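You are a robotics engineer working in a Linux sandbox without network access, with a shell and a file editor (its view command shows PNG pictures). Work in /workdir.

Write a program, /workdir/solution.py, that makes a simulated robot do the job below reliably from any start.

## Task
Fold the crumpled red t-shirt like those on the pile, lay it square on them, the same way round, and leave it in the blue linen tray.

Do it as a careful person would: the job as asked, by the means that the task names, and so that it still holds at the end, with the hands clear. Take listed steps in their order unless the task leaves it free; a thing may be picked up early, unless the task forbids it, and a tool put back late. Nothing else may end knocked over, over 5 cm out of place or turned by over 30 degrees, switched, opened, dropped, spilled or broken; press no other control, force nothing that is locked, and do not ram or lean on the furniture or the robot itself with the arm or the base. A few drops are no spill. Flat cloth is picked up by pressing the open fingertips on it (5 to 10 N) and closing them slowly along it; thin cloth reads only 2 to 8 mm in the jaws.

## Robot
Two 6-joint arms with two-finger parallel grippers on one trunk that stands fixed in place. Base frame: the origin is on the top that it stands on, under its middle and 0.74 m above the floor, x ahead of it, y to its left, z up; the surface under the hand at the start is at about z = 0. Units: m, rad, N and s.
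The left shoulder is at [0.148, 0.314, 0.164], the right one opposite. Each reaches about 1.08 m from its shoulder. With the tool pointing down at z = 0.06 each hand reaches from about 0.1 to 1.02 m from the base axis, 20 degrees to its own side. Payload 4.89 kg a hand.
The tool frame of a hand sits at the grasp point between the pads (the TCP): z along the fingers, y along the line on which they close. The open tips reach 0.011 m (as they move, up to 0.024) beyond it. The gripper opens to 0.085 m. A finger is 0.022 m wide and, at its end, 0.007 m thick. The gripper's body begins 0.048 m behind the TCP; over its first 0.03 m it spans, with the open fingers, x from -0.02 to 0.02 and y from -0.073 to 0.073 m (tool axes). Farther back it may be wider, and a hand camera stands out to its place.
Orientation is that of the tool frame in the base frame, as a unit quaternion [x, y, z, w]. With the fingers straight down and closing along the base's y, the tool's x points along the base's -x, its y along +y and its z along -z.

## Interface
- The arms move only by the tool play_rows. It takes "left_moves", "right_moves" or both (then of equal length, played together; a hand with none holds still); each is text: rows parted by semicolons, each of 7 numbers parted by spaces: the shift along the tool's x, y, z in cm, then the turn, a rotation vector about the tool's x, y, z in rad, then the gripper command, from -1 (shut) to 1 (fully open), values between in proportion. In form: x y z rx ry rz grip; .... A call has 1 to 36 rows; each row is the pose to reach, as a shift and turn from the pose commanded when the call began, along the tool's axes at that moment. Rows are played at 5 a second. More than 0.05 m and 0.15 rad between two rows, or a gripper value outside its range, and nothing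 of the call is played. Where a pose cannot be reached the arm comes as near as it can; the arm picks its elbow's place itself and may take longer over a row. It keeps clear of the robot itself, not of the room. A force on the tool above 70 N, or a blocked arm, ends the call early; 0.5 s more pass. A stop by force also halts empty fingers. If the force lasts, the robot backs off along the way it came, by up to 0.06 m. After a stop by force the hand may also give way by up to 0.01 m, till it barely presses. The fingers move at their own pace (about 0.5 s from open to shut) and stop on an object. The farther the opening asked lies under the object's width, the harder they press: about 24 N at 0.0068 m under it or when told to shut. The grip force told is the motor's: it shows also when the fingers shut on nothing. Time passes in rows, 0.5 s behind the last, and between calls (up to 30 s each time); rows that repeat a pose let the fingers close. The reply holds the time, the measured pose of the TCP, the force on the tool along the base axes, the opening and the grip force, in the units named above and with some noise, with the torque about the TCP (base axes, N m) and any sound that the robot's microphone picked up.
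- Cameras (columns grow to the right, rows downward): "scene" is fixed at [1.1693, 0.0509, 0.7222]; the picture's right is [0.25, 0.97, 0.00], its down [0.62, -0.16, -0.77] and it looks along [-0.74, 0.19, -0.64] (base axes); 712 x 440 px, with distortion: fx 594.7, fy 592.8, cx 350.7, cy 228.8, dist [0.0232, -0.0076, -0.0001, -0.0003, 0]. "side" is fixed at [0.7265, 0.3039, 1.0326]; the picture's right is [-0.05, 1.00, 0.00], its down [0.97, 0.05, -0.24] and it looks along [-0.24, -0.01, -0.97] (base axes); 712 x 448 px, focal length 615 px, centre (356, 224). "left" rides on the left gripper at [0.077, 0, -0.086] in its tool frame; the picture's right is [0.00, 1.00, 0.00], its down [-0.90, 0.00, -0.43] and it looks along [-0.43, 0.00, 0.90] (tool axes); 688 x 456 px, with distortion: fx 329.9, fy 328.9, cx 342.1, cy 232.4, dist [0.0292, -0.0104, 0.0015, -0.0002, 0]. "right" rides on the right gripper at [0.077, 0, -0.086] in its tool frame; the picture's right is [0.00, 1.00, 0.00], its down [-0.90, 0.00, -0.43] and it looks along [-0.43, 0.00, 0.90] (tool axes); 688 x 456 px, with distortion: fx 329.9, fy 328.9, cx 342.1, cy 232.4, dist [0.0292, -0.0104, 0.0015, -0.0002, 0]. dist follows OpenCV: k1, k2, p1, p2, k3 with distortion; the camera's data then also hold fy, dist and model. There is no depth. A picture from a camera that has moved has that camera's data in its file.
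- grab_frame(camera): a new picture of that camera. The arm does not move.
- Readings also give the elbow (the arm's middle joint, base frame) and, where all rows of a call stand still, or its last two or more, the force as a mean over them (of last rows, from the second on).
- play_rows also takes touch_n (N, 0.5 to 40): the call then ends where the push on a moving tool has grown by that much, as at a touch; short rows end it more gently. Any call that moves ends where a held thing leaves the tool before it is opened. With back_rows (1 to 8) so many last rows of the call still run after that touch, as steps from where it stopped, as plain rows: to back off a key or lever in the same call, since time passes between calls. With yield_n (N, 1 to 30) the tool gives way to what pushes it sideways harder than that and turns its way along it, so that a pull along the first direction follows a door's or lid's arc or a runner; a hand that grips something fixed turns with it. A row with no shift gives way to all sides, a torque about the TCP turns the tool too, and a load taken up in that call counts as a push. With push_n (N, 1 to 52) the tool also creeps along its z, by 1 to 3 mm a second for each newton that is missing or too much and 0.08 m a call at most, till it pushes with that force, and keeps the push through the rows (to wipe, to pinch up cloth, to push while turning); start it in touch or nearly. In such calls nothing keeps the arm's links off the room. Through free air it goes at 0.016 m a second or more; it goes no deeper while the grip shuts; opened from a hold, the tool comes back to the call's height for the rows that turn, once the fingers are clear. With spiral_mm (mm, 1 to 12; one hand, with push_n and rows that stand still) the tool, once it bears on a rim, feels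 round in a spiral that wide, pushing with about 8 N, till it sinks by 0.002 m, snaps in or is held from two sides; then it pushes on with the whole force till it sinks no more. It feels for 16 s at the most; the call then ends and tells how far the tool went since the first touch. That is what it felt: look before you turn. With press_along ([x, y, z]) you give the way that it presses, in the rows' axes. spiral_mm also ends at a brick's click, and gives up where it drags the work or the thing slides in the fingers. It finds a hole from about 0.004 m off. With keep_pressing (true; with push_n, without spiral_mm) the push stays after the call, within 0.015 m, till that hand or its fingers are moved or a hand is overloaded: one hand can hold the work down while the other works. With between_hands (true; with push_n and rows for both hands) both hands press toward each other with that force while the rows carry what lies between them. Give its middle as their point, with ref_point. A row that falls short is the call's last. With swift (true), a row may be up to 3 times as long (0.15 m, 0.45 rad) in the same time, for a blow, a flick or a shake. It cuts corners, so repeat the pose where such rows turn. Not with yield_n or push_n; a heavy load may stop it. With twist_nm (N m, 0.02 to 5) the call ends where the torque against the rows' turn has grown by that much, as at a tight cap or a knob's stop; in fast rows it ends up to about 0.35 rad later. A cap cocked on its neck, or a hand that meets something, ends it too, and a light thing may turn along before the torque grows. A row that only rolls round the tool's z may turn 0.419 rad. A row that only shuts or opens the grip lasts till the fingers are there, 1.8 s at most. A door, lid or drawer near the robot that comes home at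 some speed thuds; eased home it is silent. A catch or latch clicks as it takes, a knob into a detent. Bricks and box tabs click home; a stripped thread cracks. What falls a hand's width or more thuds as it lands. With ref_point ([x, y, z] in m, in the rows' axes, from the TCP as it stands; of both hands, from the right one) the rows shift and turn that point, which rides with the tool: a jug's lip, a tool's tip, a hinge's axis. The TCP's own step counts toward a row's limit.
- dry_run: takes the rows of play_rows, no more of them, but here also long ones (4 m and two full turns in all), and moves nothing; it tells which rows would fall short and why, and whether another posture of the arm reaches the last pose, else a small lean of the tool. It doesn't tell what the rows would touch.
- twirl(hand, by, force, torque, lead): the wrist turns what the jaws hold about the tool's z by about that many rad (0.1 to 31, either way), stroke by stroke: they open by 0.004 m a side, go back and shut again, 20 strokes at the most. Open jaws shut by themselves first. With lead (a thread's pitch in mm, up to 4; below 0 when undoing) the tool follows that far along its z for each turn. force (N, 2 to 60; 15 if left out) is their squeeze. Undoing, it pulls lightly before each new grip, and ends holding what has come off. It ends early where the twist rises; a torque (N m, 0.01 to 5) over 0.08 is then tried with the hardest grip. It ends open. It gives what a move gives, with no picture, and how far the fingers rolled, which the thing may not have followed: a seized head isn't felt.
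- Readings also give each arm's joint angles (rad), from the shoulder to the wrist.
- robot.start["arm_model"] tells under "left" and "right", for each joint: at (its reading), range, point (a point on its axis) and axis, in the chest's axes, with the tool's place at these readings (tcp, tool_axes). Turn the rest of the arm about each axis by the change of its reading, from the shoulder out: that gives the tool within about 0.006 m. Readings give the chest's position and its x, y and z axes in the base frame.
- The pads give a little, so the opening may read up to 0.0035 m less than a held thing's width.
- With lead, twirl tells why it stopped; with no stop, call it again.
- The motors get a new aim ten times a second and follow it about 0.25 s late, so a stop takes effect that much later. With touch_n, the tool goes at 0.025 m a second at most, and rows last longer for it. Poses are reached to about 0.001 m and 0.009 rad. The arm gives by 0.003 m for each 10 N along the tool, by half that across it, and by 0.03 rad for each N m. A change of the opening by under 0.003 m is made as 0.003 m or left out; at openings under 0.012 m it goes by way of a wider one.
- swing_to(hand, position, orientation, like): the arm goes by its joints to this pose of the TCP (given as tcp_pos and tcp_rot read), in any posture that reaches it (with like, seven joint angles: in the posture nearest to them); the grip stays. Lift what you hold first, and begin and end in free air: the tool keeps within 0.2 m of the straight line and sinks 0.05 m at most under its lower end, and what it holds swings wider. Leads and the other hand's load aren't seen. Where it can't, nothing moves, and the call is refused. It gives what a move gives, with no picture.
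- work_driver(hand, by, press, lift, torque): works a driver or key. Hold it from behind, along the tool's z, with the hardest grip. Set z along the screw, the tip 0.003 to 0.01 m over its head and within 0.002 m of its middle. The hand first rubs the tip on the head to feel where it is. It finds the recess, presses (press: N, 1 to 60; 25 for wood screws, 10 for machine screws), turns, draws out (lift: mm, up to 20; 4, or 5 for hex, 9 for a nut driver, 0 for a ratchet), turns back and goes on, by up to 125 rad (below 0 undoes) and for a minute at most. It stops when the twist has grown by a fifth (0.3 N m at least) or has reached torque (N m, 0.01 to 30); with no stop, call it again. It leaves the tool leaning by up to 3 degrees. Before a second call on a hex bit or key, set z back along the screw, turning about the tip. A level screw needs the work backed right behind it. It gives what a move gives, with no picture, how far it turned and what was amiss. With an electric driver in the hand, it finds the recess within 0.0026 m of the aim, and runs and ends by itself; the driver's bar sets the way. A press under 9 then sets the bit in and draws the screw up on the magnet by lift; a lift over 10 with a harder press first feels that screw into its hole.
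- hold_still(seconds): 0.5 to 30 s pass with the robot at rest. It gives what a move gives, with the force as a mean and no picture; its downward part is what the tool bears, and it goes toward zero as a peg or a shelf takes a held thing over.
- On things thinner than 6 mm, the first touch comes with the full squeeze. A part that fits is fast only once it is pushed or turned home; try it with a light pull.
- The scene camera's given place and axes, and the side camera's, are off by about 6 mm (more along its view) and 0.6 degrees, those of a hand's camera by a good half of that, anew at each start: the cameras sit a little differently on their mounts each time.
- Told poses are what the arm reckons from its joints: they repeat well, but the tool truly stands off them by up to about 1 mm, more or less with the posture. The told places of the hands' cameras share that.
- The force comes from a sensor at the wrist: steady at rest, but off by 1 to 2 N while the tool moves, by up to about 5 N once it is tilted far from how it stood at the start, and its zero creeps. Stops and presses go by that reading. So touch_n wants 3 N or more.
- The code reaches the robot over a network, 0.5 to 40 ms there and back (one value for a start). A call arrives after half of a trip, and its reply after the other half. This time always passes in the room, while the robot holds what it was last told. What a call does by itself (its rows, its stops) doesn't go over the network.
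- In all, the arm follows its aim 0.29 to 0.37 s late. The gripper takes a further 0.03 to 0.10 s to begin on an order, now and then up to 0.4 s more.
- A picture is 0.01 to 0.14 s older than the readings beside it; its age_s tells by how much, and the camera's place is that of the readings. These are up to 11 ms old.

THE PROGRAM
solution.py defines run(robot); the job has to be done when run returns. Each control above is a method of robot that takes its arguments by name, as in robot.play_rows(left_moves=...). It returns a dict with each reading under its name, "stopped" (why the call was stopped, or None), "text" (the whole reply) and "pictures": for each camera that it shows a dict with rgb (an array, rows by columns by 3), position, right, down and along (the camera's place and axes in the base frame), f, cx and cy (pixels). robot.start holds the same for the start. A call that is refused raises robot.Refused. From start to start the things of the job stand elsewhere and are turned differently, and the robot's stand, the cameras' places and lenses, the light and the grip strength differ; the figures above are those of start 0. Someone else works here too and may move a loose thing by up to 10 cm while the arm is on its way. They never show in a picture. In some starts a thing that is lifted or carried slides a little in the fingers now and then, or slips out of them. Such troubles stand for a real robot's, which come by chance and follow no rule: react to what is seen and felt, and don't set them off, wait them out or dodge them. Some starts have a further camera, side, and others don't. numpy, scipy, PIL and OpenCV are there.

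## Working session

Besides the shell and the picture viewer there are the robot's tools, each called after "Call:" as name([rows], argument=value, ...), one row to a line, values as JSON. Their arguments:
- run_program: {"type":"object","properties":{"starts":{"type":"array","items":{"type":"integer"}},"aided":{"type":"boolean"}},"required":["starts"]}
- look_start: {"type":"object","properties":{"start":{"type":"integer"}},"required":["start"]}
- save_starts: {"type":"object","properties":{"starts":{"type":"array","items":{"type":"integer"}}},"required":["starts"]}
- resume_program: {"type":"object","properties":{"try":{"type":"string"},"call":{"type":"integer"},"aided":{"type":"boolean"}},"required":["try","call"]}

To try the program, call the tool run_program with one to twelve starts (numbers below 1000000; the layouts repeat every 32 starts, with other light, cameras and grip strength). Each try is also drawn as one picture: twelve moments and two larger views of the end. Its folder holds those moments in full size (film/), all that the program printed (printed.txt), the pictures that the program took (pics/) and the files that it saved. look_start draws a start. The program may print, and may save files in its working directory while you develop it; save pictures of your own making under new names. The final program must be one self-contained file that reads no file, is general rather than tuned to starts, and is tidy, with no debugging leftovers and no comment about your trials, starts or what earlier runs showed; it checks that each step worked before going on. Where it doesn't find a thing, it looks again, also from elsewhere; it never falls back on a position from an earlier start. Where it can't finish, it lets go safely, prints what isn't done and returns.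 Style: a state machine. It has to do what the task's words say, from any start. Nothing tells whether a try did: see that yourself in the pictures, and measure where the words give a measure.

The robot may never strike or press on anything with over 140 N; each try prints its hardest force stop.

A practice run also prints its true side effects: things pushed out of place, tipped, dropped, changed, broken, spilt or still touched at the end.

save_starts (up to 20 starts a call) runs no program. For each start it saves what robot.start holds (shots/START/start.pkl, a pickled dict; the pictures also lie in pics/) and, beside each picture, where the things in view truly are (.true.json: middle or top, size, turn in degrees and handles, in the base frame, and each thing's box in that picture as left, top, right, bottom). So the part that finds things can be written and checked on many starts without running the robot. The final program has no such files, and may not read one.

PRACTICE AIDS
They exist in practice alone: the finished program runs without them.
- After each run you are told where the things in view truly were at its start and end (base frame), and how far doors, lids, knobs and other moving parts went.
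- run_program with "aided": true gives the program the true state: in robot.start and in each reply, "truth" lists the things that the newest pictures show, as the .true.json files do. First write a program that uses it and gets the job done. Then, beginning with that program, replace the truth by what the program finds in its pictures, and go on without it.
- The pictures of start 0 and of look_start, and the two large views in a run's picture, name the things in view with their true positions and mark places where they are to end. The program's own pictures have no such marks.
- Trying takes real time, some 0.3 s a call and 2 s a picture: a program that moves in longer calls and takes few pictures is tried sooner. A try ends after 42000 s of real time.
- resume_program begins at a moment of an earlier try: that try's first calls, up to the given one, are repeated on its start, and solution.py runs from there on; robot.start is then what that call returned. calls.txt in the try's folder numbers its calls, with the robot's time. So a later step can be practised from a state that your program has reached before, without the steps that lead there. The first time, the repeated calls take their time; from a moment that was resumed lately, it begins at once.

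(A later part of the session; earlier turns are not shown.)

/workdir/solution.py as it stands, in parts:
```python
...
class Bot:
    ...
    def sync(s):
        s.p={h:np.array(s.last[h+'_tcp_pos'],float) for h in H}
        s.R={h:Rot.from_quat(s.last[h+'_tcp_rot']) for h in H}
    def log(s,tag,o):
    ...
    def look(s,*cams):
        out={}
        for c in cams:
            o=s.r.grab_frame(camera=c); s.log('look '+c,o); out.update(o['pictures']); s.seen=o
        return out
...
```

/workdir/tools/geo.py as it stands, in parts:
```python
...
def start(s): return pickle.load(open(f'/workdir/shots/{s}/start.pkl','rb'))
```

View /workdir/view/o.jpg

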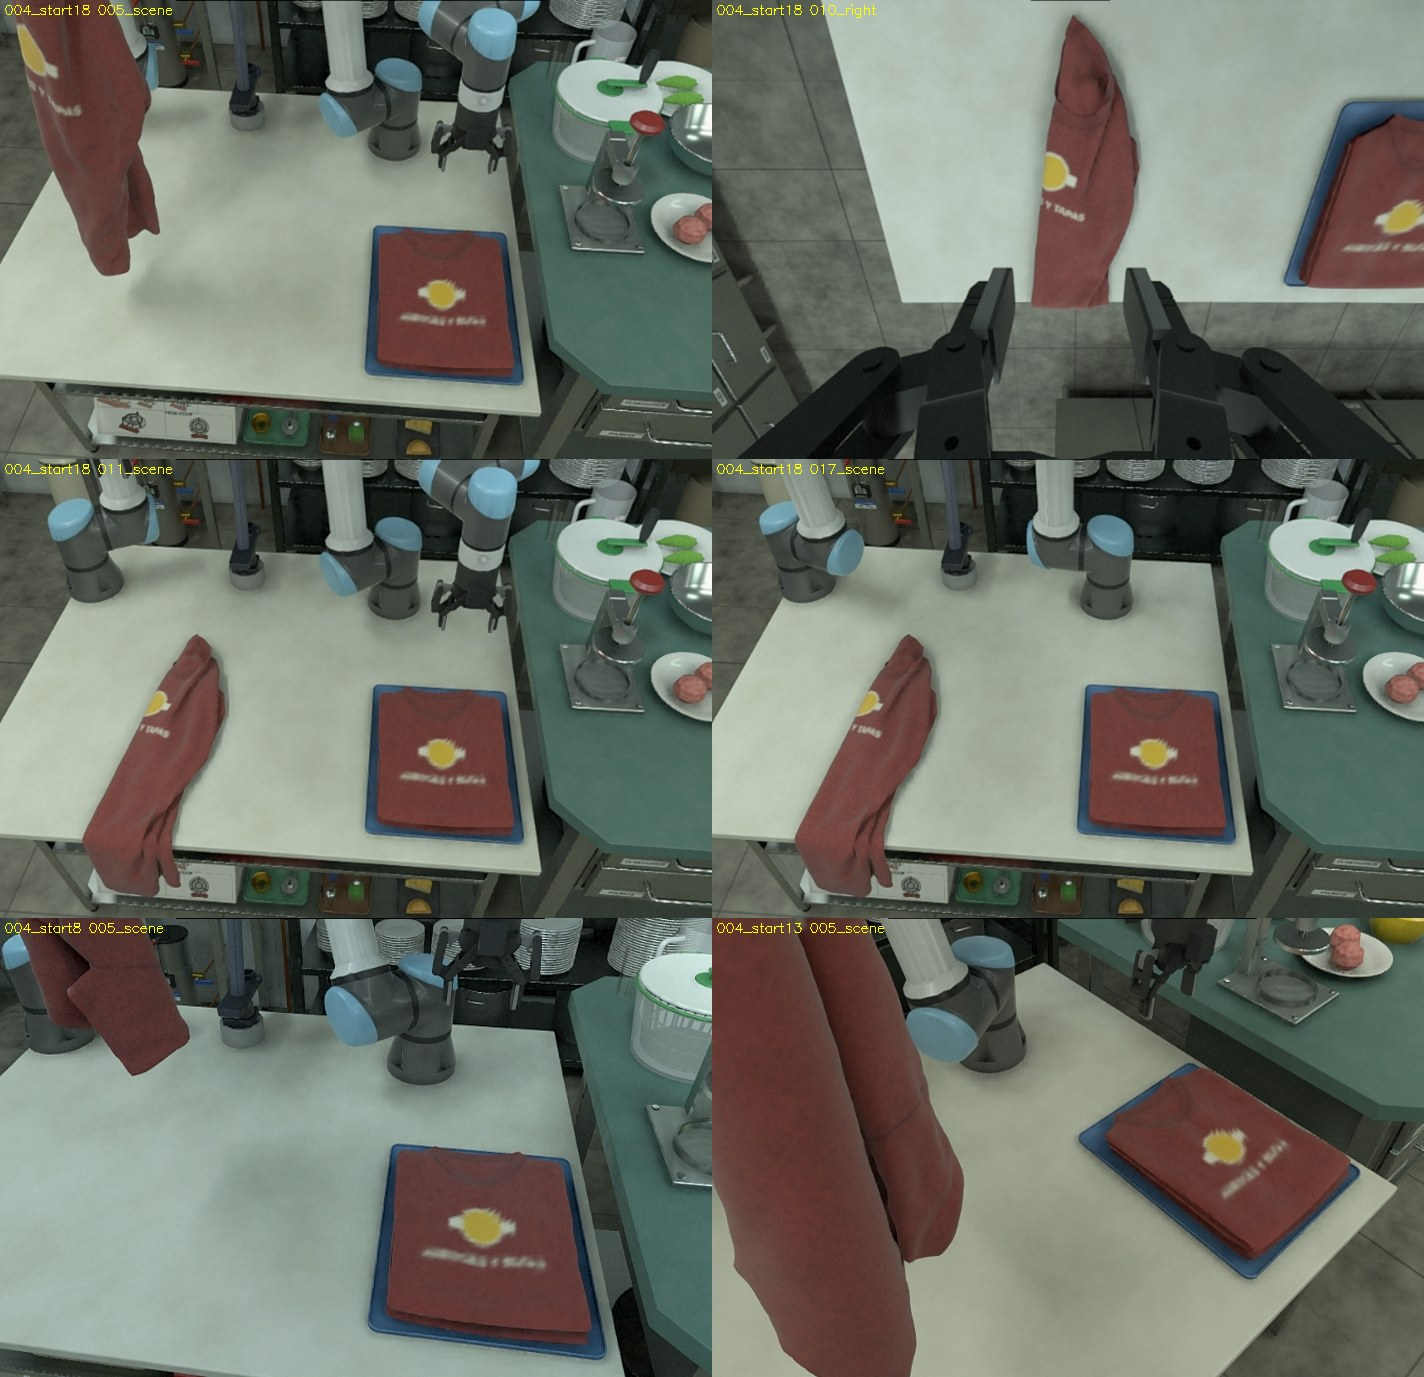

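```bash
cd /workdir; cat > exp/base.py <<'E'
import time, math, pickle, os
import numpy as np, cv2
from scipy.spatial.transform import Rotation as Rot, Slerp
H=('left','right'); PI=math.pi
BASE={'left':np.array([0.06,0.42,0.164]),'right':np.array([0.06,-0.42,0.164])}
def down(yaw=0.0, lean=0.0, lean_dir=0.0):
    R=Rot.from_euler('z',yaw)*Rot.from_quat([0,1,0,0])
    ax=np.array([math.sin(lean_dir),-math.cos(lean_dir),0.0])
    return Rot.from_rotvec(ax*lean)*R
def arm(h,p,R):
    """spheres of the arm, stretch left, joint angles"""
    M=R.as_matrix(); z=M[:,2]; p=np.array(p,float); B=BASE[h]; W=p-0.242*z-B; r=max(math.hypot(W[0],W[1]),0.134)
    sg=1 if h=='right' else -1
    a=math.atan2(W[1],W[0])-sg*math.asin(0.1333/r)
    n=np.array([-math.sin(a),math.cos(a),0]); f=np.array([math.cos(a),math.sin(a),0]); up=np.array([0,0,1.])
    a5=np.cross(z,n); s5=np.linalg.norm(a5); a5/=s5+1e-9
    J=W-0.0997*a5-sg*0.1333*n; d=np.linalg.norm(J); dd=min(max(d,0.05),0.817)
    q3=math.acos(np.clip((dd*dd-0.425**2-0.3922**2)/(2*0.425*0.3922),-1,1))
    q2=math.atan2(J@f,J[2])-math.atan2(0.3922*math.sin(q3),0.425+0.3922*math.cos(q3))
    E=0.425*(math.sin(q2)*f+math.cos(q2)*up); o=sg*n
    q6=math.atan2(M[:,1]@a5,-M[:,0]@a5)*(1 if h=='right' else -1)
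    segs=[(-0.1*up,0.02*up,0.075),(0*up,0.15*o,0.07),(0.138*o,E+0.138*o,0.06),(E+0.14*o,E-0.01*o,0.065),(E,J,0.048),(J-0.02*o,J+0.13*o,0.048),
          (J+0.133*o-0.02*a5,W,0.045),(W-0.02*z,W+0.15*z,0.046)]
    S=[np.c_[np.linspace(A,C,max(2,int(np.linalg.norm(C-A)/0.035)+1))+B,np.full(max(2,int(np.linalg.norm(C-A)/0.035)+1),rad)] for A,C,rad in segs]
    G=np.array([[0,0,-0.07,0.035],[0,0.045,-0.05,0.028],[0,-0.045,-0.05,0.028],[0,0.025,0,0.018],[0,-0.025,0,0.018],[0.077,0,-0.09,0.03]])
    S.append(np.c_[G[:,:3]@M.T+p,G[:,3]])
    return np.vstack(S),0.817-d,dict(q1=sg*a,q2=q2,q3=q3,s5=s5,q6=q6,r=r)
def slack(h,p,R): return arm(h,p,R)[1]
def apart(A,B): return float((np.linalg.norm(A[:,None,:3]-B[None,:,:3],axis=2)-A[:,None,3]-B[None,:,3]).min())
def reachable(h,p,yaw=0.0,lean_dir=None,margin=0.03,lean0=0.0):
    d=np.array(p)-BASE[h]
    if lean_dir is None: lean_dir=math.atan2(d[1],d[0])
    best=None
    for lean in np.arange(lean0,2.0,0.04):
        R=down(yaw,lean,lean_dir); s=slack(h,p,R)
        if s>margin: return R
        if best is None or s>best[0]: best=(s,R)
    return best[1]
def tip(g): return float(np.interp(g,[-1,-0.5,0,0.5,1],[0.024,0.0235,0.021,0.017,0.011]))
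class Clash(Exception): pass
class Bot:
    def __init__(s,robot):
        s.r=robot; s.last=s.seen=robot.start; s.t0=time.time(); s.n=0
        s.grip={h:(1.0 if robot.start[h+'_finger_gap']>0.07 else 0.0 if robot.start[h+'_finger_gap']>0.02 else -1.0) for h in H}
        s.yaw={h:0.0 for h in H}; s.sync()
    def sync(s):
        s.p={h:np.array(s.last[h+'_tcp_pos'],float) for h in H}
        s.R={h:Rot.from_quat(s.last[h+'_tcp_rot']) for h in H}
    def log(s,tag,o):
        s.n+=1; s.seen=o
        m=f"[{s.n} {tag}] {time.time()-s.t0:.0f}s"
        if 'clock' in o:
            m+=f" t={o['clock']}"+(f" STOP {o['stopped'][:90]}" if o['stopped'] else '')
            for h in H: m+=f" | {h[0]} {np.round(o[h+'_tcp_pos'],3).tolist()} F {o.get(h+'_mean force',o[h+'_force'])} g {o[h+'_finger_gap']}"
            for l in o['text'].split('\n'):
                if 'reach' in l or 'sound' in l or 'heard' in l: m+='\n      ! '+l[:200]
        for t in o.get('truth',[]) or []:
            if t['name']=='red staff t-shirt' and 'neck' in t: m+=f"\n      open {t['lies_open']} neck {t['neck']} corners {t['own_corners']} top {t['top_z']}"; s.T=t
        print(m,flush=True)
    def play(s,paths,tag='',**kw):
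        a={}; n=len(next(iter(paths.values())))
        c=min(apart(*[arm(h,*(paths[h][k][:2] if h in paths else (s.p[h],s.R[h])))[0] for h in H]) for k in range(n))
        if c<0.0: raise Clash(f'{tag}: arms {c:.3f} apart')
        for h,rows in paths.items():
            L=[]
            for p,R,g in rows:
                d=s.R[h].inv().apply(p-s.p[h])*100; w=(s.R[h].inv()*R).as_rotvec()
                L.append(' '.join(f'{v:.4f}' for v in [*d,*w,g]))
            a[h+'_moves']='; '.join(L)
        o=s.r.play_rows(**a,**kw); s.last=o; s.log(tag,o)
        for h,rows in paths.items(): s.grip[h]=rows[-1][2]
        s.sync()
        if o['stopped'] and 'limit' in o['stopped']: raise Clash(o['stopped'])
        return o
    def look(s,*cams):
        out={}
        for c in cams:
            o=s.r.grab_frame(camera=c); out.update(o['pictures'])
        s.log('look '+' '.join(cams),o)
        return out
    def go(s,tag,*legs,**kw):
        """each leg: dict with hand -> position or (position, R); v = step a row; g = grip at its end; n = least rows"""
        hs=[h for h in H if any(h in l for l in legs)]
        cur={h:(s.p[h],s.R[h],s.grip[h]) for h in hs}; P={h:[] for h in hs}; swift=False
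        for l in legs:
            to={}; v=l.get('v',0.1); swift|=v>0.049
            for h in hs:
                t=l.get(h)
                if t is None: to[h]=cur[h]; continue
                g=l.get('g',cur[h][2]); g=g[h] if isinstance(g,dict) else g
                to[h]=(np.array(t[0],float),t[1],g) if isinstance(t,tuple) else (np.array(t,float),reachable(h,t,s.yaw[h],l.get('dir')),g)
            n=max([l.get('n',1)]+[max(math.ceil(np.linalg.norm(to[h][0]-cur[h][0])/v),math.ceil((cur[h][1].inv()*to[h][1]).magnitude()/(0.33 if v>0.049 else 0.14))) for h in hs])
            for h in hs:
                sl=Slerp([0,1],Rot.concatenate([cur[h][1],to[h][1]]))
                P[h]+=[(cur[h][0]+(to[h][0]-cur[h][0])*k/n,sl(k/n),cur[h][2]+(to[h][2]-cur[h][2])*k/n) for k in range(1,n+1)]
            cur=to
        if swift: kw['swift']=True
        for i in range(0,len(P[hs[0]]),36):
            o=s.play({h:r[i:i+36] for h,r in P.items()},tag,**kw)
            if o['stopped']: print('   stopped:',o['stopped'])
        return o
    def pinch(s,g=0.0,z=0.0215,hover=0.12,n=4,**pts):
        at=lambda zz:{h:[p[0],p[1],zz] for h,p in pts.items()}
        s.go('down',dict(at(hover),g=g),dict(at(z+0.025),v=0.06),dict(at(z+0.003),v=0.012))
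        R={h:s.R[h] for h in pts}
        o=s.go('pinch',dict({h:([p[0],p[1],z-0.001],R[h]) for h,p in pts.items()},v=0.004),dict({h:([p[0],p[1],z+0.002],R[h]) for h,p in pts.items()},g=-1,n=n,v=0.01),dict({h:([p[0],p[1],z+0.003],R[h]) for h,p in pts.items()},v=0.01))
        return o
    def release(s,*hs,g=0.0,up=0.12):
        return s.go('release',dict({h:(s.p[h]+[0,0,0.002],s.R[h]) for h in hs},g=g,v=0.01),dict({h:(s.p[h]+[0,0,0.004],s.R[h]) for h in hs},n=2,v=0.01),dict({h:(s.p[h]+[0,0,up],s.R[h]) for h in hs},v=0.06))
def aim(target,cam_pos):
    al=np.array(target,float)-cam_pos; al/=np.linalg.norm(al)
    rt=np.cross(al,[0,0,1.0]); rt/=np.linalg.norm(rt); dn=np.cross(al,rt)
    C=np.array([[0,1,0],[-0.9027,0,-0.4303],[-0.4303,0,0.9027]]).T
    R=Rot.from_matrix(np.stack([rt,dn,al],1)@C.T)
    return np.array(cam_pos)-R.apply([0.077,0,-0.086]),R
def shirt(o): return [t for t in o['truth'] if t['name']=='red staff t-shirt'][0]
def variant(robot,table):
    c=np.array(shirt(robot.start)['centre'])[:2]
    return min(table,key=lambda s:np.linalg.norm(c-CENTRES[s]))
E
python3 - <<'E' >> exp/base.py
import json
d={}
for s in range(32):
    T=json.load(open(f'/workdir/shots/{s}/pics/000_scene.true.json'))['things']
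    d[s]=[t for t in T if t['name']=='red staff t-shirt'][0]['centre'][:2]
print('CENTRES =',d)
E
cat > exp/e3.py <<'E'
V={1:('sleeve',0),3:('sleeve',1),8:('sleeve',2),13:('sleeve',3),
   17:('collar',-0.03,1),18:('collar',0.03,1),25:('collar',-0.03,-1),26:('collar',0.03,-1),
   0:('hem',0),2:('hem',1),7:('collar',0.0,-1),12:('two',0)}
def top(b):
    b.yaw={h:0.0 for h in H}
    b.go('view',dict(left=[0.35,0.5,0.4],right=([0.50,-0.08,0.62],down(0,-0.3,0)) if 0 else ([0.42,-0.1,0.6],down()),g=1)); b.look('right','scene','side')
def lay2(b,w,yc=-0.08):
    L=lambda x,z,ww=w,**k:dict(right=[x,yc-ww/2,z],left=[x,yc+ww/2,z],dir=0,**k)
    b.go('lift',L(0.55,0.45,min(w,0.5)),L(0.6,0.82,w-0.06),L(0.6,0.82,v=0.03))
    b.look('scene','left')
    b.go('lay',L(0.88,0.72,v=0.08),L(0.8,0.45),L(0.55,0.2,v=0.07),L(0.27,0.035,v=0.06))
    b.release('left','right'); top(b)
def run(robot):
    b=Bot(robot); T=shirt(robot.start); n=np.array(T['neck']); c=np.array(T['centre'])
    v=V[variant(robot,V)]; print('variant',v,time.strftime('%H:%M:%S'))
    u=(n-c); u[2]=0; u/=np.linalg.norm(u); w=np.array([-u[1],u[0],0])
    b.go('clear',dict(left=[0.35,0.5,0.4]))
    if v[0]=='sleeve':
        p=np.array(T['own_corners'][3]); b.pinch(right=p)
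        b.go('lift',dict(right=[p[0],p[1],0.3]),dict(right=[0.5,0.0,0.9]))
        if v[1]<2:
            b.go('lay',dict(right=[0.5,0.25,0.82],v=0.07),dict(right=[0.5,0.1,0.45]),dict(right=[0.5,-0.42,0.1],v=0.08)) if v[1]==0 else \
            b.go('lay',dict(right=[0.8,0.1,0.75],v=0.07),dict(right=[0.65,0.0,0.45]),dict(right=[0.35,-0.42,0.1],v=0.08))
            b.look('scene','side','left')
            b.pinch(left=b.T['own_corners'][2])
        else:
            b.go('hang',dict(right=[0.5,-0.05,1.0])); robot.hold_still(seconds=0.5); b.look('scene')
            q=np.array(b.T['own_corners'][2]); d=q-BASE['left']; a=math.atan2(d[1],d[0]); f=np.array([math.cos(a),math.sin(a),0])
            R=down(a,1.2,a); q[2]+=0.02
            b.go('reach',dict(left=(q-0.2*f,R),g=0.5 if v[1]==2 else 0.0)); b.look('left','scene')
            q=np.array(b.T['own_corners'][2]); q[2]+=0.015
            b.go('take',dict(left=(q,R),v=0.06),dict(left=(q+0.002*f,R),g=-1,n=3,v=0.04)); b.look('left','scene')
        lay2(b,0.68)
    elif v[0]=='collar':
        p=n+0.008*u+v[1]*w; b.yaw['right']=-0.3 if v[1]==0 else 0.0
        b.pinch(right=p,g=-0.3,z=0.023)
        b.go('lift',dict(right=[p[0],p[1],0.3]),dict(right=[0.5,-0.08,0.85]))
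        for cp in ([0.45,0.3,0.7],[0.8,0.2,0.7]):
            b.go('view',dict(left=aim([0.5,-0.08,0.55],cp),g=1)); b.look('left')
        b.go('clear',dict(left=[0.4,0.5,0.4]))
        if v[2]>0: b.go('lay',dict(right=[0.82,-0.08,0.72],v=0.08),dict(right=[0.6,-0.08,0.4]),dict(right=[0.2,-0.08,0.035],v=0.07))
        else: b.go('lay',dict(right=[0.25,-0.12,0.72],v=0.08),dict(right=[0.4,-0.1,0.4]),dict(right=[0.8,-0.08,0.035],v=0.07))
        b.release('right'); top(b)
    elif v[0]=='hem':
        p=np.array(T['own_corners'][0]); b.pinch(right=p)
        b.go('lift',dict(right=[p[0],p[1],0.3]),dict(right=[0.5,0.0,0.9]))
        b.go('lay',dict(right=[0.5,0.25,0.82],v=0.07),dict(right=[0.5,0.1,0.45]),dict(right=[0.5,-0.45,0.1],v=0.08))
        b.look('scene','side','left')
        b.pinch(left=b.T['own_corners'][1 if v[1]==0 else 2])
        lay2(b,0.47 if v[1]==0 else 0.76)
    else:
        p=n+0.008*u; b.yaw={'left':-PI/2,'right':PI/2}
        a=math.atan2(w[1],w[0])
        RL,RR=down(a+PI,0.6,a),down(a,0.6,a+PI)
        pl,pr=p-0.03*w,p+0.03*w
        at=lambda z,**k:dict(left=([pl[0],pl[1],z],RL),right=([pr[0],pr[1],z],RR),**k)
        b.go('down',at(0.14,g=-0.2),at(0.04,v=0.06),at(0.026,v=0.01)); b.look('left','right','scene')
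        b.go('pinch',at(0.023,v=0.01),at(0.026,g=-1,n=4,v=0.01),at(0.027,v=0.01))
        lay2(b,0.22)
E
cat > tools/mock.py <<'E'
"""Kinematic stand-in: catches program errors and unreachable rows before a slow real try."""
import sys, json, pickle, numpy as np, io, contextlib, traceback
from scipy.spatial.transform import Rotation as Rot
ns={}; exec(open('/workdir/solution.py').read(),ns)
class Mock:
    class Refused(Exception): pass
    def __init__(s,st):
        s.start=pickle.load(open(f'/workdir/shots/{st}/start.pkl','rb')); s.start['truth']=json.load(open(f'/workdir/shots/{st}/pics/000_scene.true.json'))['things']
        s.o=dict(s.start); s.t=0; s.notes=[]
    def play_rows(s,left_moves=None,right_moves=None,swift=False,**k):
        for h,m in (('left',left_moves),('right',right_moves)):
            if not m: continue
            rows=np.array([[float(x) for x in r.split()] for r in m.split(';')]); assert len(rows)<=36
            p0=np.array(s.o[h+'_tcp_pos']); R0=Rot.from_quat(s.o[h+'_tcp_rot']); pp,Rp=p0,R0
            for r in rows:
                p=p0+R0.apply(r[:3]/100); R=R0*Rot.from_rotvec(r[3:6]); f=3 if swift else 1
                assert np.linalg.norm(p-pp)<=0.05*f and (Rp.inv()*R).magnitude()<=0.15*f and abs(r[6])<=1,(r,swift)
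                _,sl,q=ns['arm'](h,p,R)
                if sl<0 or abs(q['q6'])>3.0 or q['q3']>2.85 or q['s5']<0.25 or q['r']<0.2: s.notes.append((round(s.t,1),h,np.round(p,2).tolist(),round(sl,3),{a:round(b,2) for a,b in q.items()}))
                pp,Rp=p,R
            s.o[h+'_tcp_pos']=p.tolist(); s.o[h+'_tcp_rot']=R.as_quat().tolist(); n=len(rows)
        s.t+=0.2*n+0.55; s.o['clock']=round(s.t,1); return dict(s.o)
    def hold_still(s,seconds): s.t+=seconds+0.5; return dict(s.o)
    def grab_frame(s,camera): return {'pictures':{camera:s.start['pictures'][camera]},'truth':s.start['truth'],'stopped':None}
for st in map(int,sys.argv[1:]):
    m=Mock(st)
    try:
        with contextlib.redirect_stdout(io.StringIO()): ns['run'](m)
        print(st,'ok',round(m.t,1))
    except Exception as e: print(st,'ERR',repr(e),traceback.format_exc().split('\n')[-6:-2] if 'Clash' not in repr(e) else '')
    for n in m.notes[:3]: print('    ',n)
E
cat exp/base.py exp/e3.py > solution.py; python3 - <<'E'
exec(open('/workdir/solution.py').read())
for h,p in (('left',[0.3898,0.5207,0.3414]),('right',[0.4729,0.0385,0.2403])): print(arm(h,p,down())[1:])
E
python3 tools/mock.py 1 3 8 13 17 18 25 26 0 2 7 12
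```

```text
(np.float64(0.34417657973738475), {'q1': -0.6932507188575622, 'q2': -0.41831663946300146, 'q3': 1.909871401632902, 's5': np.float64(1.0), 'q6': -0.6932507188575622, 'r': 0.34483116158491245})
(np.float64(0.2219644955746044), {'q1': 0.6199234037491947, 'q2': 0.28824605759730604, 'q3': 1.5119045306212002, 's5': np.float64(1.0), 'q6': 0.6199234037491947, 'r': 0.6170159317229985})
1 ok 26.3
3 ok 26.5
8 ok 23.5
     (9.2, 'left', [0.46, 0.32, 0.1], np.float64(0.726), {'q1': -0.49, 'q2': 0.47, 'q3': 2.93, 's5': np.float64(0.82), 'q6': -0.48, 'r': 0.21})
13 ok 23.9
     (9.6, 'left', [0.47, 0.31, 0.1], np.float64(0.698), {'q1': -0.39, 'q2': 0.44, 'q3': 2.86, 's5': np.float64(0.85), 'q6': -0.4, 'r': 0.23})
17 ok 18.9
     (8.9, 'left', [0.64, 0.16, 0.63], np.float64(-0.071), {'q1': -0.12, 'q2': 0.89, 'q3': 0.04, 's5': np.float64(0.59), 'q6': -0.12, 'r': 0.7})
     (8.9, 'left', [0.73, 0.14, 0.63], np.float64(-0.199), {'q1': -0.02, 'q2': 0.99, 'q3': 0.04, 's5': np.float64(0.75), 'q6': -0.08, 'r': 0.86})
     (10.1, 'left', [0.68, 0.2, 0.59], np.float64(-0.146), {'q1': -0.07, 'q2': 0.92, 'q3': 0.04, 's5': np.float64(0.84), 'q6': 0.02, 'r': 0.81})
18 ok 19.1
     (9.2, 'left', [0.64, 0.16, 0.63], np.float64(-0.071), {'q1': -0.12, 'q2': 0.89, 'q3': 0.04, 's5': np.float64(0.59), 'q6': -0.12, 'r': 0.7})
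     (9.2, 'left', [0.73, 0.14, 0.63], np.float64(-0.199), {'q1': -0.02, 'q2': 0.99, 'q3': 0.04, 's5': np.float64(0.75), 'q6': -0.08, 'r': 0.86})
     (10.3, 'left', [0.68, 0.2, 0.59], np.float64(-0.146), {'q1': -0.07, 'q2': 0.92, 'q3': 0.04, 's5': np.float64(0.84), 'q6': 0.02, 'r': 0.81})
25 ok 19.1
     (9.2, 'left', [0.64, 0.16, 0.63], np.float64(-0.071), {'q1': -0.12, 'q2': 0.89, 'q3': 0.04, 's5': np.float64(0.59), 'q6': -0.12, 'r': 0.7})
     (9.2, 'left', [0.73, 0.14, 0.63], np.float64(-0.199), {'q1': -0.02, 'q2': 0.99, 'q3': 0.04, 's5': np.float64(0.75), 'q6': -0.08, 'r': 0.86})
     (10.3, 'left', [0.68, 0.2, 0.59], np.float64(-0.146), {'q1': -0.07, 'q2': 0.92, 'q3': 0.04, 's5': np.float64(0.84), 'q6': 0.02, 'r': 0.81})
26 ok 19.1
     (9.2, 'left', [0.64, 0.16, 0.63], np.float64(-0.071), {'q1': -0.12, 'q2': 0.89, 'q3': 0.04, 's5': np.float64(0.59), 'q6': -0.12, 'r': 0.7})
     (9.2, 'left', [0.73, 0.14, 0.63], np.float64(-0.199), {'q1': -0.02, 'q2': 0.99, 'q3': 0.04, 's5': np.float64(0.75), 'q6': -0.08, 'r': 0.86})
     (10.3, 'left', [0.68, 0.2, 0.59], np.float64(-0.146), {'q1': -0.07, 'q2': 0.92, 'q3': 0.04, 's5': np.float64(0.84), 'q6': 0.02, 'r': 0.81})
0 ok 26.7
2 ok 26.9
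7 ok 18.9
     (8.9, 'left', [0.64, 0.16, 0.63], np.float64(-0.071), {'q1': -0.12, 'q2': 0.89, 'q3': 0.04, 's5': np.float64(0.59), 'q6': -0.12, 'r': 0.7})
     (8.9, 'left', [0.73, 0.14, 0.63], np.float64(-0.199), {'q1': -0.02, 'q2': 0.99, 'q3': 0.04, 's5': np.float64(0.75), 'q6': -0.08, 'r': 0.86})
     (10.1, 'left', [0.68, 0.2, 0.59], np.float64(-0.146), {'q1': -0.07, 'q2': 0.92, 'q3': 0.04, 's5': np.float64(0.84), 'q6': 0.02, 'r': 0.81})
12 ERR Clash('down: arms -0.025 apart') 
```

```bash
cd /workdir; sed -i 's/for cp in (\[0.45,0.3,0.7\],\[0.8,0.2,0.7\])/for cp in ([0.5,0.35,0.7],)/; s/RL,RR=down(a+PI,0.6,a),down(a,0.6,a+PI)/RL,RR=down(a,0.4,a),down(a+PI,0.4,a+PI)/' exp/e3.py; cat exp/base.py exp/e3.py > solution.py; python3 tools/mock.py 17 12
```

```text
17 ok 17.9
12 ok 16.2
     (8.4, 'left', [0.88, 0.03, 0.72], np.float64(-0.003), {'q1': 0.4, 'q2': 1.01, 'q3': 0.04, 's5': np.float64(0.92), 'q6': -1.63, 'r': 0.7})
```

Call:
run_program(starts=[1,3,8,13,17,18,25,26,0,2,7,12], aided=true)

```text
start 1: the program ran to its end; ended at 46 s after 19 calls; force stops 0; side effects: none; picture: runs/005_start1/film.png
truly, at the start (base frame, m): blue linen tray inside top [0.578, 0.546, 0.004], turned 90.0 degrees; red staff t-shirt middle [0.572, 0.05, 0.039], its own corners (two of the hem, then the upper outer ends) [[0.695, 0.002, 0.002], [0.617, 0.029, 0.002], [0.587, 0.117, 0.001], [0.648, -0.074, 0.001]], the middle of its top edge [0.451, 0.063, 0.002], 14% lying open; burger press plunger middle [0.44, 0.87, 0.302], slid to -0.0 (shut 0.0, open 0.085); folded staff t-shirt middle [0.58, 0.543, 0.033], turned 91.0 degrees; folded staff t-shirt middle [0.572, 0.546, 0.013], turned 90.0 degrees; blue linen tray middle [0.578, 0.546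, 0.005], turned 90.0 degrees
truly, at the end (base frame, m): blue linen tray inside top [0.578, 0.546, 0.004], turned 90.0 degrees; red staff t-shirt middle [0.446, -0.063, 0.006], its own corners (two of the hem, then the upper outer ends) [[0.789, -0.299, 0.004], [0.784, 0.177, 0.013], [0.268, 0.26, 0.013], [0.272, -0.41, 0.009]], the middle of its top edge [0.365, -0.064, 0.002], 82% lying open; burger press plunger middle [0.44, 0.87, 0.302], slid to -0.0 (shut 0.0, open 0.085); folded staff t-shirt middle [0.58, 0.543, 0.033], turned 91.0 degrees
truly, parts that move: burger press plunger slides from 0 (shut) to 85 (open) mm: -0 at the start, -0 to -0 on the way, -0 at the end
 -0.001, 0.002], [0.6, 0.128, 0.002], [0.501, 0.233, 0.018], [0.499, -0.419, 0.08]] top 0.086
[6 look scene side left] 1624s
      open 0.33 neck [0.384, -0.085, 0.002] corners [[0.54, -0.001, 0.002], [0.6, 0.128, 0.002], [0.501, 0.233, 0.018], [0.499, -0.419, 0.08]] top 0.086
[7 down] 1724s t=26.4 | l [0.502, 0.233, 0.03] F [-1.2, -1.2, 13.4] g 0.0432 | r [0.5, -0.419, 0.1] F [-0.3, 0.2, -0.2] g 0.0036
      open 0.33 neck [0.384, -0.085, 0.002] corners [[0.54, -0.001, 0.002], [0.6, 0.128, 0.002], [0.501, 0.233, 0.001], [0.498, -0.419, 0.08]] top 0.086
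[8 pinch] 2072s t=33.9 | l [0.502, 0.234, 0.024] F [-0.6, 1.7, 13.7] g 0.0212 | r [0.5, -0.419, 0.1] F [-0.4, 0.7, -0.4] g 0.0036
      open 0.33 neck [0.39, -0.078, 0.002] corners [[0.541, 0.001, 0.001], [0.597, 0.132, 0.002], [0.502, 0.241, 0.0], [0.498, -0.419, 0.08]] top 0.086
[9 lift] 2156s t=36.6 | l [0.601, 0.256, 0.814] F [0.1, -2.0, -0.3] g 0.004 | r [0.6, -0.421, 0.82] F [1.8, 0.4, 0.9] g 0.0036
      open 0.15 neck [0.599, -0.072, 0.666] corners [[0.622, -0.287, 0.282], [0.664, 0.161, 0.281], [0.623, 0.257, 0.796], [0.614, -0.422, 0.805]] top 0.821
[10 look scene left] 2163s
      open 0.14 neck [0.601, -0.072, 0.665] corners [[0.631, -0.293, 0.281], [0.674, 0.163, 0.282], [0.623, 0.257, 0.796], [0.614, -0.422, 0.805]] top 0.821
[11 lay] 2303s t=41.4 | l [0.271, 0.258, 0.036] F [1.0, -1.7, 2.1] g 0.004 | r [0.294, -0.42, 0.046] F [0.5, 1.0, 0.2] g 0.0036
      ! right hand out of reach, approached as far as the arm can: row 20 (row 20: the arm would meet the robot's body; short by 0.024 m and 0.0 rad)
      open 0.82 neck [0.362, -0.067, 0.002] corners [[0.79, -0.299, 0.004], [0.784, 0.177, 0.013], [0.27, 0.258, 0.007], [0.293, -0.42, 0.026]] top 0.037
[12 release] 2335s t=43.2 | l [0.271, 0.257, 0.155] F [0.1, -0.2, -0.3] g 0.0428 | r [0.295, -0.42, 0.166] F [-0.2, 0.1, 0.0] g 0.0428
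      open 0.82 neck [0.365, -0.064, 0.002] corners [[0.789, -0.299, 0.004], [0.784, 0.177, 0.013], [0.268, 0.26, 0.013], [0.272, -0.41, 0.009]] top 0.032
[13 view] 2345s t=46.0 | l [0.35, 0.5, 0.4] F [0.1, 0.2, -0.1] g 0.0848 | r [0.42, -0.101, 0.6] F [-0.8, -0.1, 0.4] g 0.0851
      open 0.82 neck [0.365, -0.064, 0.002] corners [[0.789, -0.299, 0.004], [0.784, 0.177, 0.013], [0.268, 0.26, 0.013], [0.272, -0.41, 0.009]] top 0.032
[14 look right scene side] 2349s
      open 0.82 neck [0.365, -0.064, 0.002] corners [[0.789, -0.299, 0.004], [0.784, 0.177, 0.013], [0.268, 0.26, 0.013], [0.272, -0.41, 0.009]] top 0.032

start 3: the program ran to its end; ended at 47 s after 19 calls; force stops 0; side effects: none; picture: runs/005_start3/film.png
truly, at the start (base frame, m): blue linen tray inside top [0.632, 0.531, 0.004], turned 93.0 degrees; red staff t-shirt middle [0.699, 0.075, 0.039], its own corners (two of the hem, then the upper outer ends) [[0.82, 0.021, 0.002], [0.744, 0.052, 0.002], [0.718, 0.142, 0.001], [0.768, -0.053, 0.001]], the middle of its top edge [0.58, 0.096, 0.002], 14% lying open; folded staff t-shirt middle [0.634, 0.528, 0.033], turned 93.0 degrees; folded staff t-shirt middle [0.627, 0.529, 0.013], turned 92.0 degrees; burger press plunger middle [0.49, 0.87, 0.302], slid to -0.0 (shut 0.0, open 0.085); blue linen tray middle [0.632, 0.531, 0.005], turned 93.0 degrees
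truly, at the end (base frame, m): blue linen tray inside top [0.632, 0.531, 0.004], turned 93.0 degrees; red staff t-shirt middle [0.452, -0.075, 0.005], its own corners (two of the hem, then the upper outer ends) [[0.795, -0.308, 0.015], [0.796, 0.168, 0.012], [0.266, 0.268, 0.018], [0.285, -0.418, 0.016]], the middle of its top edge [0.36, -0.077, 0.002], 84% lying open; burger press plunger middle [0.49, 0.87, 0.302], slid to -0.0 (shut 0.0, open 0.085)
truly, parts that move: burger press plunger slides from 0 (shut) to 85 (open) mm: -0 at the start, -0 to -0 on the way, -0 at the end
.133], [0.812, 0.051, 0.01], [0.35, -0.417, 0.076]] top 0.084
[6 look scene side left] 1716s
      open 0.34 neck [0.57, -0.178, 0.017] corners [[0.689, -0.207, 0.002], [0.891, -0.123, -0.133], [0.812, 0.051, 0.01], [0.35, -0.417, 0.076]] top 0.084
[7 down] 1832s t=27.3 | l [0.812, 0.051, 0.025] F [0.1, 0.1, 0.4] g 0.0428 | r [0.352, -0.418, 0.099] F [0.2, -0.1, -0.1] g 0.0027
      open 0.34 neck [0.57, -0.178, 0.017] corners [[0.689, -0.207, 0.002], [0.894, -0.123, -0.132], [0.812, 0.051, 0.01], [0.35, -0.417, 0.076]] top 0.084
[8 pinch] 2110s t=34.9 | l [0.812, 0.051, 0.026] F [-1.0, 0.1, 3.6] g 0.0023 | r [0.352, -0.418, 0.099] F [0.5, -0.1, 0.0] g 0.0027
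      open 0.34 neck [0.57, -0.178, 0.017] corners [[0.689, -0.207, 0.002], [0.894, -0.123, -0.133], [0.814, 0.051, 0.005], [0.35, -0.418, 0.076]] top 0.084
[9 lift] 2208s t=38.0 | l [0.604, 0.26, 0.819] F [-0.6, -3.4, -2.6] g 0.0023 | r [0.601, -0.422, 0.82] F [-1.1, -1.4, -0.1] g 0.0027
      open 0.19 neck [0.598, -0.081, 0.66] corners [[0.722, -0.301, 0.283], [0.658, 0.148, 0.261], [0.621, 0.26, 0.807], [0.618, -0.422, 0.804]] top 0.823
[10 look scene left] 2214s
      open 0.18 neck [0.599, -0.081, 0.66] corners [[0.714, -0.304, 0.281], [0.645, 0.146, 0.26], [0.621, 0.26, 0.807], [0.618, -0.422, 0.804]] top 0.823
[11 lay] 2358s t=42.8 | l [0.271, 0.264, 0.035] F [0.6, -0.5, -0.3] g 0.0023 | r [0.293, -0.418, 0.046] F [0.7, 0.3, 0.5] g 0.0027
      ! right hand out of reach, approached as far as the arm can: row 20 (row 20: the arm would meet the robot's body; short by 0.024 m and 0.0 rad)
      open 0.84 neck [0.358, -0.076, 0.002] corners [[0.795, -0.307, 0.015], [0.796, 0.168, 0.012], [0.273, 0.264, 0.014], [0.292, -0.418, 0.023]] top 0.034
[12 release] 2390s t=44.5 | l [0.272, 0.264, 0.155] F [-0.1, -0.2, -0.5] g 0.0424 | r [0.294, -0.418, 0.166] F [-0.7, -1.0, -0.2] g 0.0428
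      open 0.84 neck [0.36, -0.077, 0.002] corners [[0.795, -0.308, 0.015], [0.796, 0.168, 0.012], [0.266, 0.268, 0.018], [0.285, -0.418, 0.016]] top 0.033
[13 view] 2398s t=46.5 | l [0.351, 0.5, 0.399] F [-0.6, 0.0, -0.4] g 0.0853 | r [0.419, -0.1, 0.6] F [-0.5, 0.1, -0.2] g 0.0853
      open 0.84 neck [0.36, -0.077, 0.002] corners [[0.795, -0.308, 0.015], [0.796, 0.168, 0.012], [0.266, 0.268, 0.018], [0.285, -0.418, 0.016]] top 0.033
[14 look right scene side] 2401s
      open 0.84 neck [0.36, -0.077, 0.002] corners [[0.795, -0.308, 0.015], [0.796, 0.168, 0.012], [0.266, 0.268, 0.018], [0.285, -0.418, 0.016]] top 0.033

start 8: the program ran to its end; ended at 46 s after 22 calls; force stops 0; side effects: none; picture: runs/005_start8/film.png
truly, at the start (base frame, m): blue linen tray inside top [0.53, 0.544, 0.004], turned 90.0 degrees; red staff t-shirt middle [0.631, 0.158, 0.039], its own corners (two of the hem, then the upper outer ends) [[0.728, 0.067, 0.002], [0.666, 0.121, 0.002], [0.671, 0.215, 0.001], [0.655, 0.014, 0.001]], the middle of its top edge [0.524, 0.215, 0.002], 14% lying open; folded staff t-shirt middle [0.531, 0.54, 0.033], turned 91.0 degrees; folded staff t-shirt middle [0.524, 0.543, 0.013], turned 90.0 degrees; blue linen tray middle [0.53, 0.544, 0.005], turned 90.0 degrees; burger press plunger middle [0.44, 0.87, 0.302], slid to -0.0 (shut 0.0, open 0.085)
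truly, at the end (base frame, m): blue linen tray inside top [0.53, 0.544, 0.004], turned 90.0 degrees; red staff t-shirt middle [0.443, -0.073, 0.005], its own corners (two of the hem, then the upper outer ends) [[0.786, -0.314, 0.002], [0.79, 0.161, 0.013], [0.269, 0.259, 0.021], [0.267, -0.418, 0.007]], the middle of its top edge [0.317, -0.063, 0.002], 84% lying open; burger press plunger middle [0.44, 0.87, 0.302], slid to -0.0 (shut 0.0, open 0.085); folded staff t-shirt middle [0.531, 0.54, 0.033], turned 91.0 degrees; folded staff t-shirt middle [0.524, 0.543, 0.013], turned 90.0 degrees; blue linen tray middle [0.53, 0.544, 0.005], turned 90.0 degrees
truly, parts that move: burger press plunger slides from 0 (shut) to 85 (open) mm: -0 at the start, -0 to -0 on the way, -0 at the end
9] F [0.0, -0.6, -1.2] g 0.0028
      open 0.09 neck [0.451, -0.027, 0.636] corners [[0.578, -0.116, 0.474], [0.638, -0.002, 0.244], [0.551, 0.056, 0.314], [0.515, -0.037, 1.0]] top 1.021
[8 look left scene] 1659s
      open 0.09 neck [0.45, -0.029, 0.637] corners [[0.578, -0.116, 0.474], [0.636, -0.007, 0.243], [0.549, 0.051, 0.314], [0.515, -0.037, 1.0]] top 1.021
[9 take] 2044s t=34.2 | l [0.551, 0.05, 0.33] F [-1.4, 2.2, -0.5] g 0.0028 | r [0.5, -0.05, 0.999] F [0.2, -0.7, -1.4] g 0.0028
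      open 0.09 neck [0.454, -0.023, 0.637] corners [[0.553, -0.128, 0.474], [0.653, -0.037, 0.246], [0.57, 0.038, 0.314], [0.515, -0.037, 1.0]] top 1.021
[10 look left scene] 2052s
      open 0.09 neck [0.454, -0.023, 0.637] corners [[0.553, -0.128, 0.474], [0.653, -0.037, 0.246], [0.57, 0.038, 0.314], [0.515, -0.037, 1.0]] top 1.021
[11 lift] 2148s t=37.4 | l [0.599, 0.259, 0.82] F [-0.4, -1.2, -0.9] g 0.0032 | r [0.599, -0.419, 0.819] F [0.7, 1.3, -0.1] g 0.0028
      open 0.18 neck [0.589, -0.06, 0.716] corners [[0.647, -0.285, 0.297], [0.665, 0.165, 0.303], [0.615, 0.26, 0.798], [0.615, -0.419, 0.806]] top 0.844
[12 look scene left] 2154s
      open 0.17 neck [0.579, -0.06, 0.714] corners [[0.637, -0.287, 0.298], [0.656, 0.166, 0.303], [0.615, 0.26, 0.799], [0.615, -0.419, 0.805]] top 0.844
[13 lay] 2305s t=42.3 | l [0.27, 0.261, 0.036] F [0.4, -1.9, 0.8] g 0.0032 | r [0.292, -0.421, 0.048] F [0.5, 2.2, 0.2] g 0.0028
      ! right hand out of reach, approached as far as the arm can: row 20 (row 20: the arm would meet the robot's body; short by 0.026 m and 0.0 rad)
      open 0.81 neck [0.316, -0.065, 0.002] corners [[0.787, -0.314, 0.002], [0.79, 0.161, 0.013], [0.263, 0.262, 0.01], [0.291, -0.421, 0.028]] top 0.056
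[14 release] 2346s t=44.0 | l [0.27, 0.261, 0.155] F [-0.3, -0.2, 0.3] g 0.042 | r [0.293, -0.421, 0.168] F [0.0, 0.0, 0.2] g 0.0428
      open 0.84 neck [0.317, -0.063, 0.002] corners [[0.786, -0.314, 0.002], [0.79, 0.161, 0.013], [0.269, 0.259, 0.021], [0.267, -0.418, 0.007]] top 0.044
[15 view] 2360s t=46.0 | l [0.35, 0.501, 0.4] F [0.0, -0.6, -0.3] g 0.0852 | r [0.423, -0.102, 0.6] F [-0.4, 0.2, 0.2] g 0.0852
      open 0.84 neck [0.317, -0.063, 0.002] corners [[0.786, -0.314, 0.002], [0.79, 0.161, 0.013], [0.269, 0.259, 0.021], [0.267, -0.418, 0.007]] top 0.044
[16 look right scene side] 2364s
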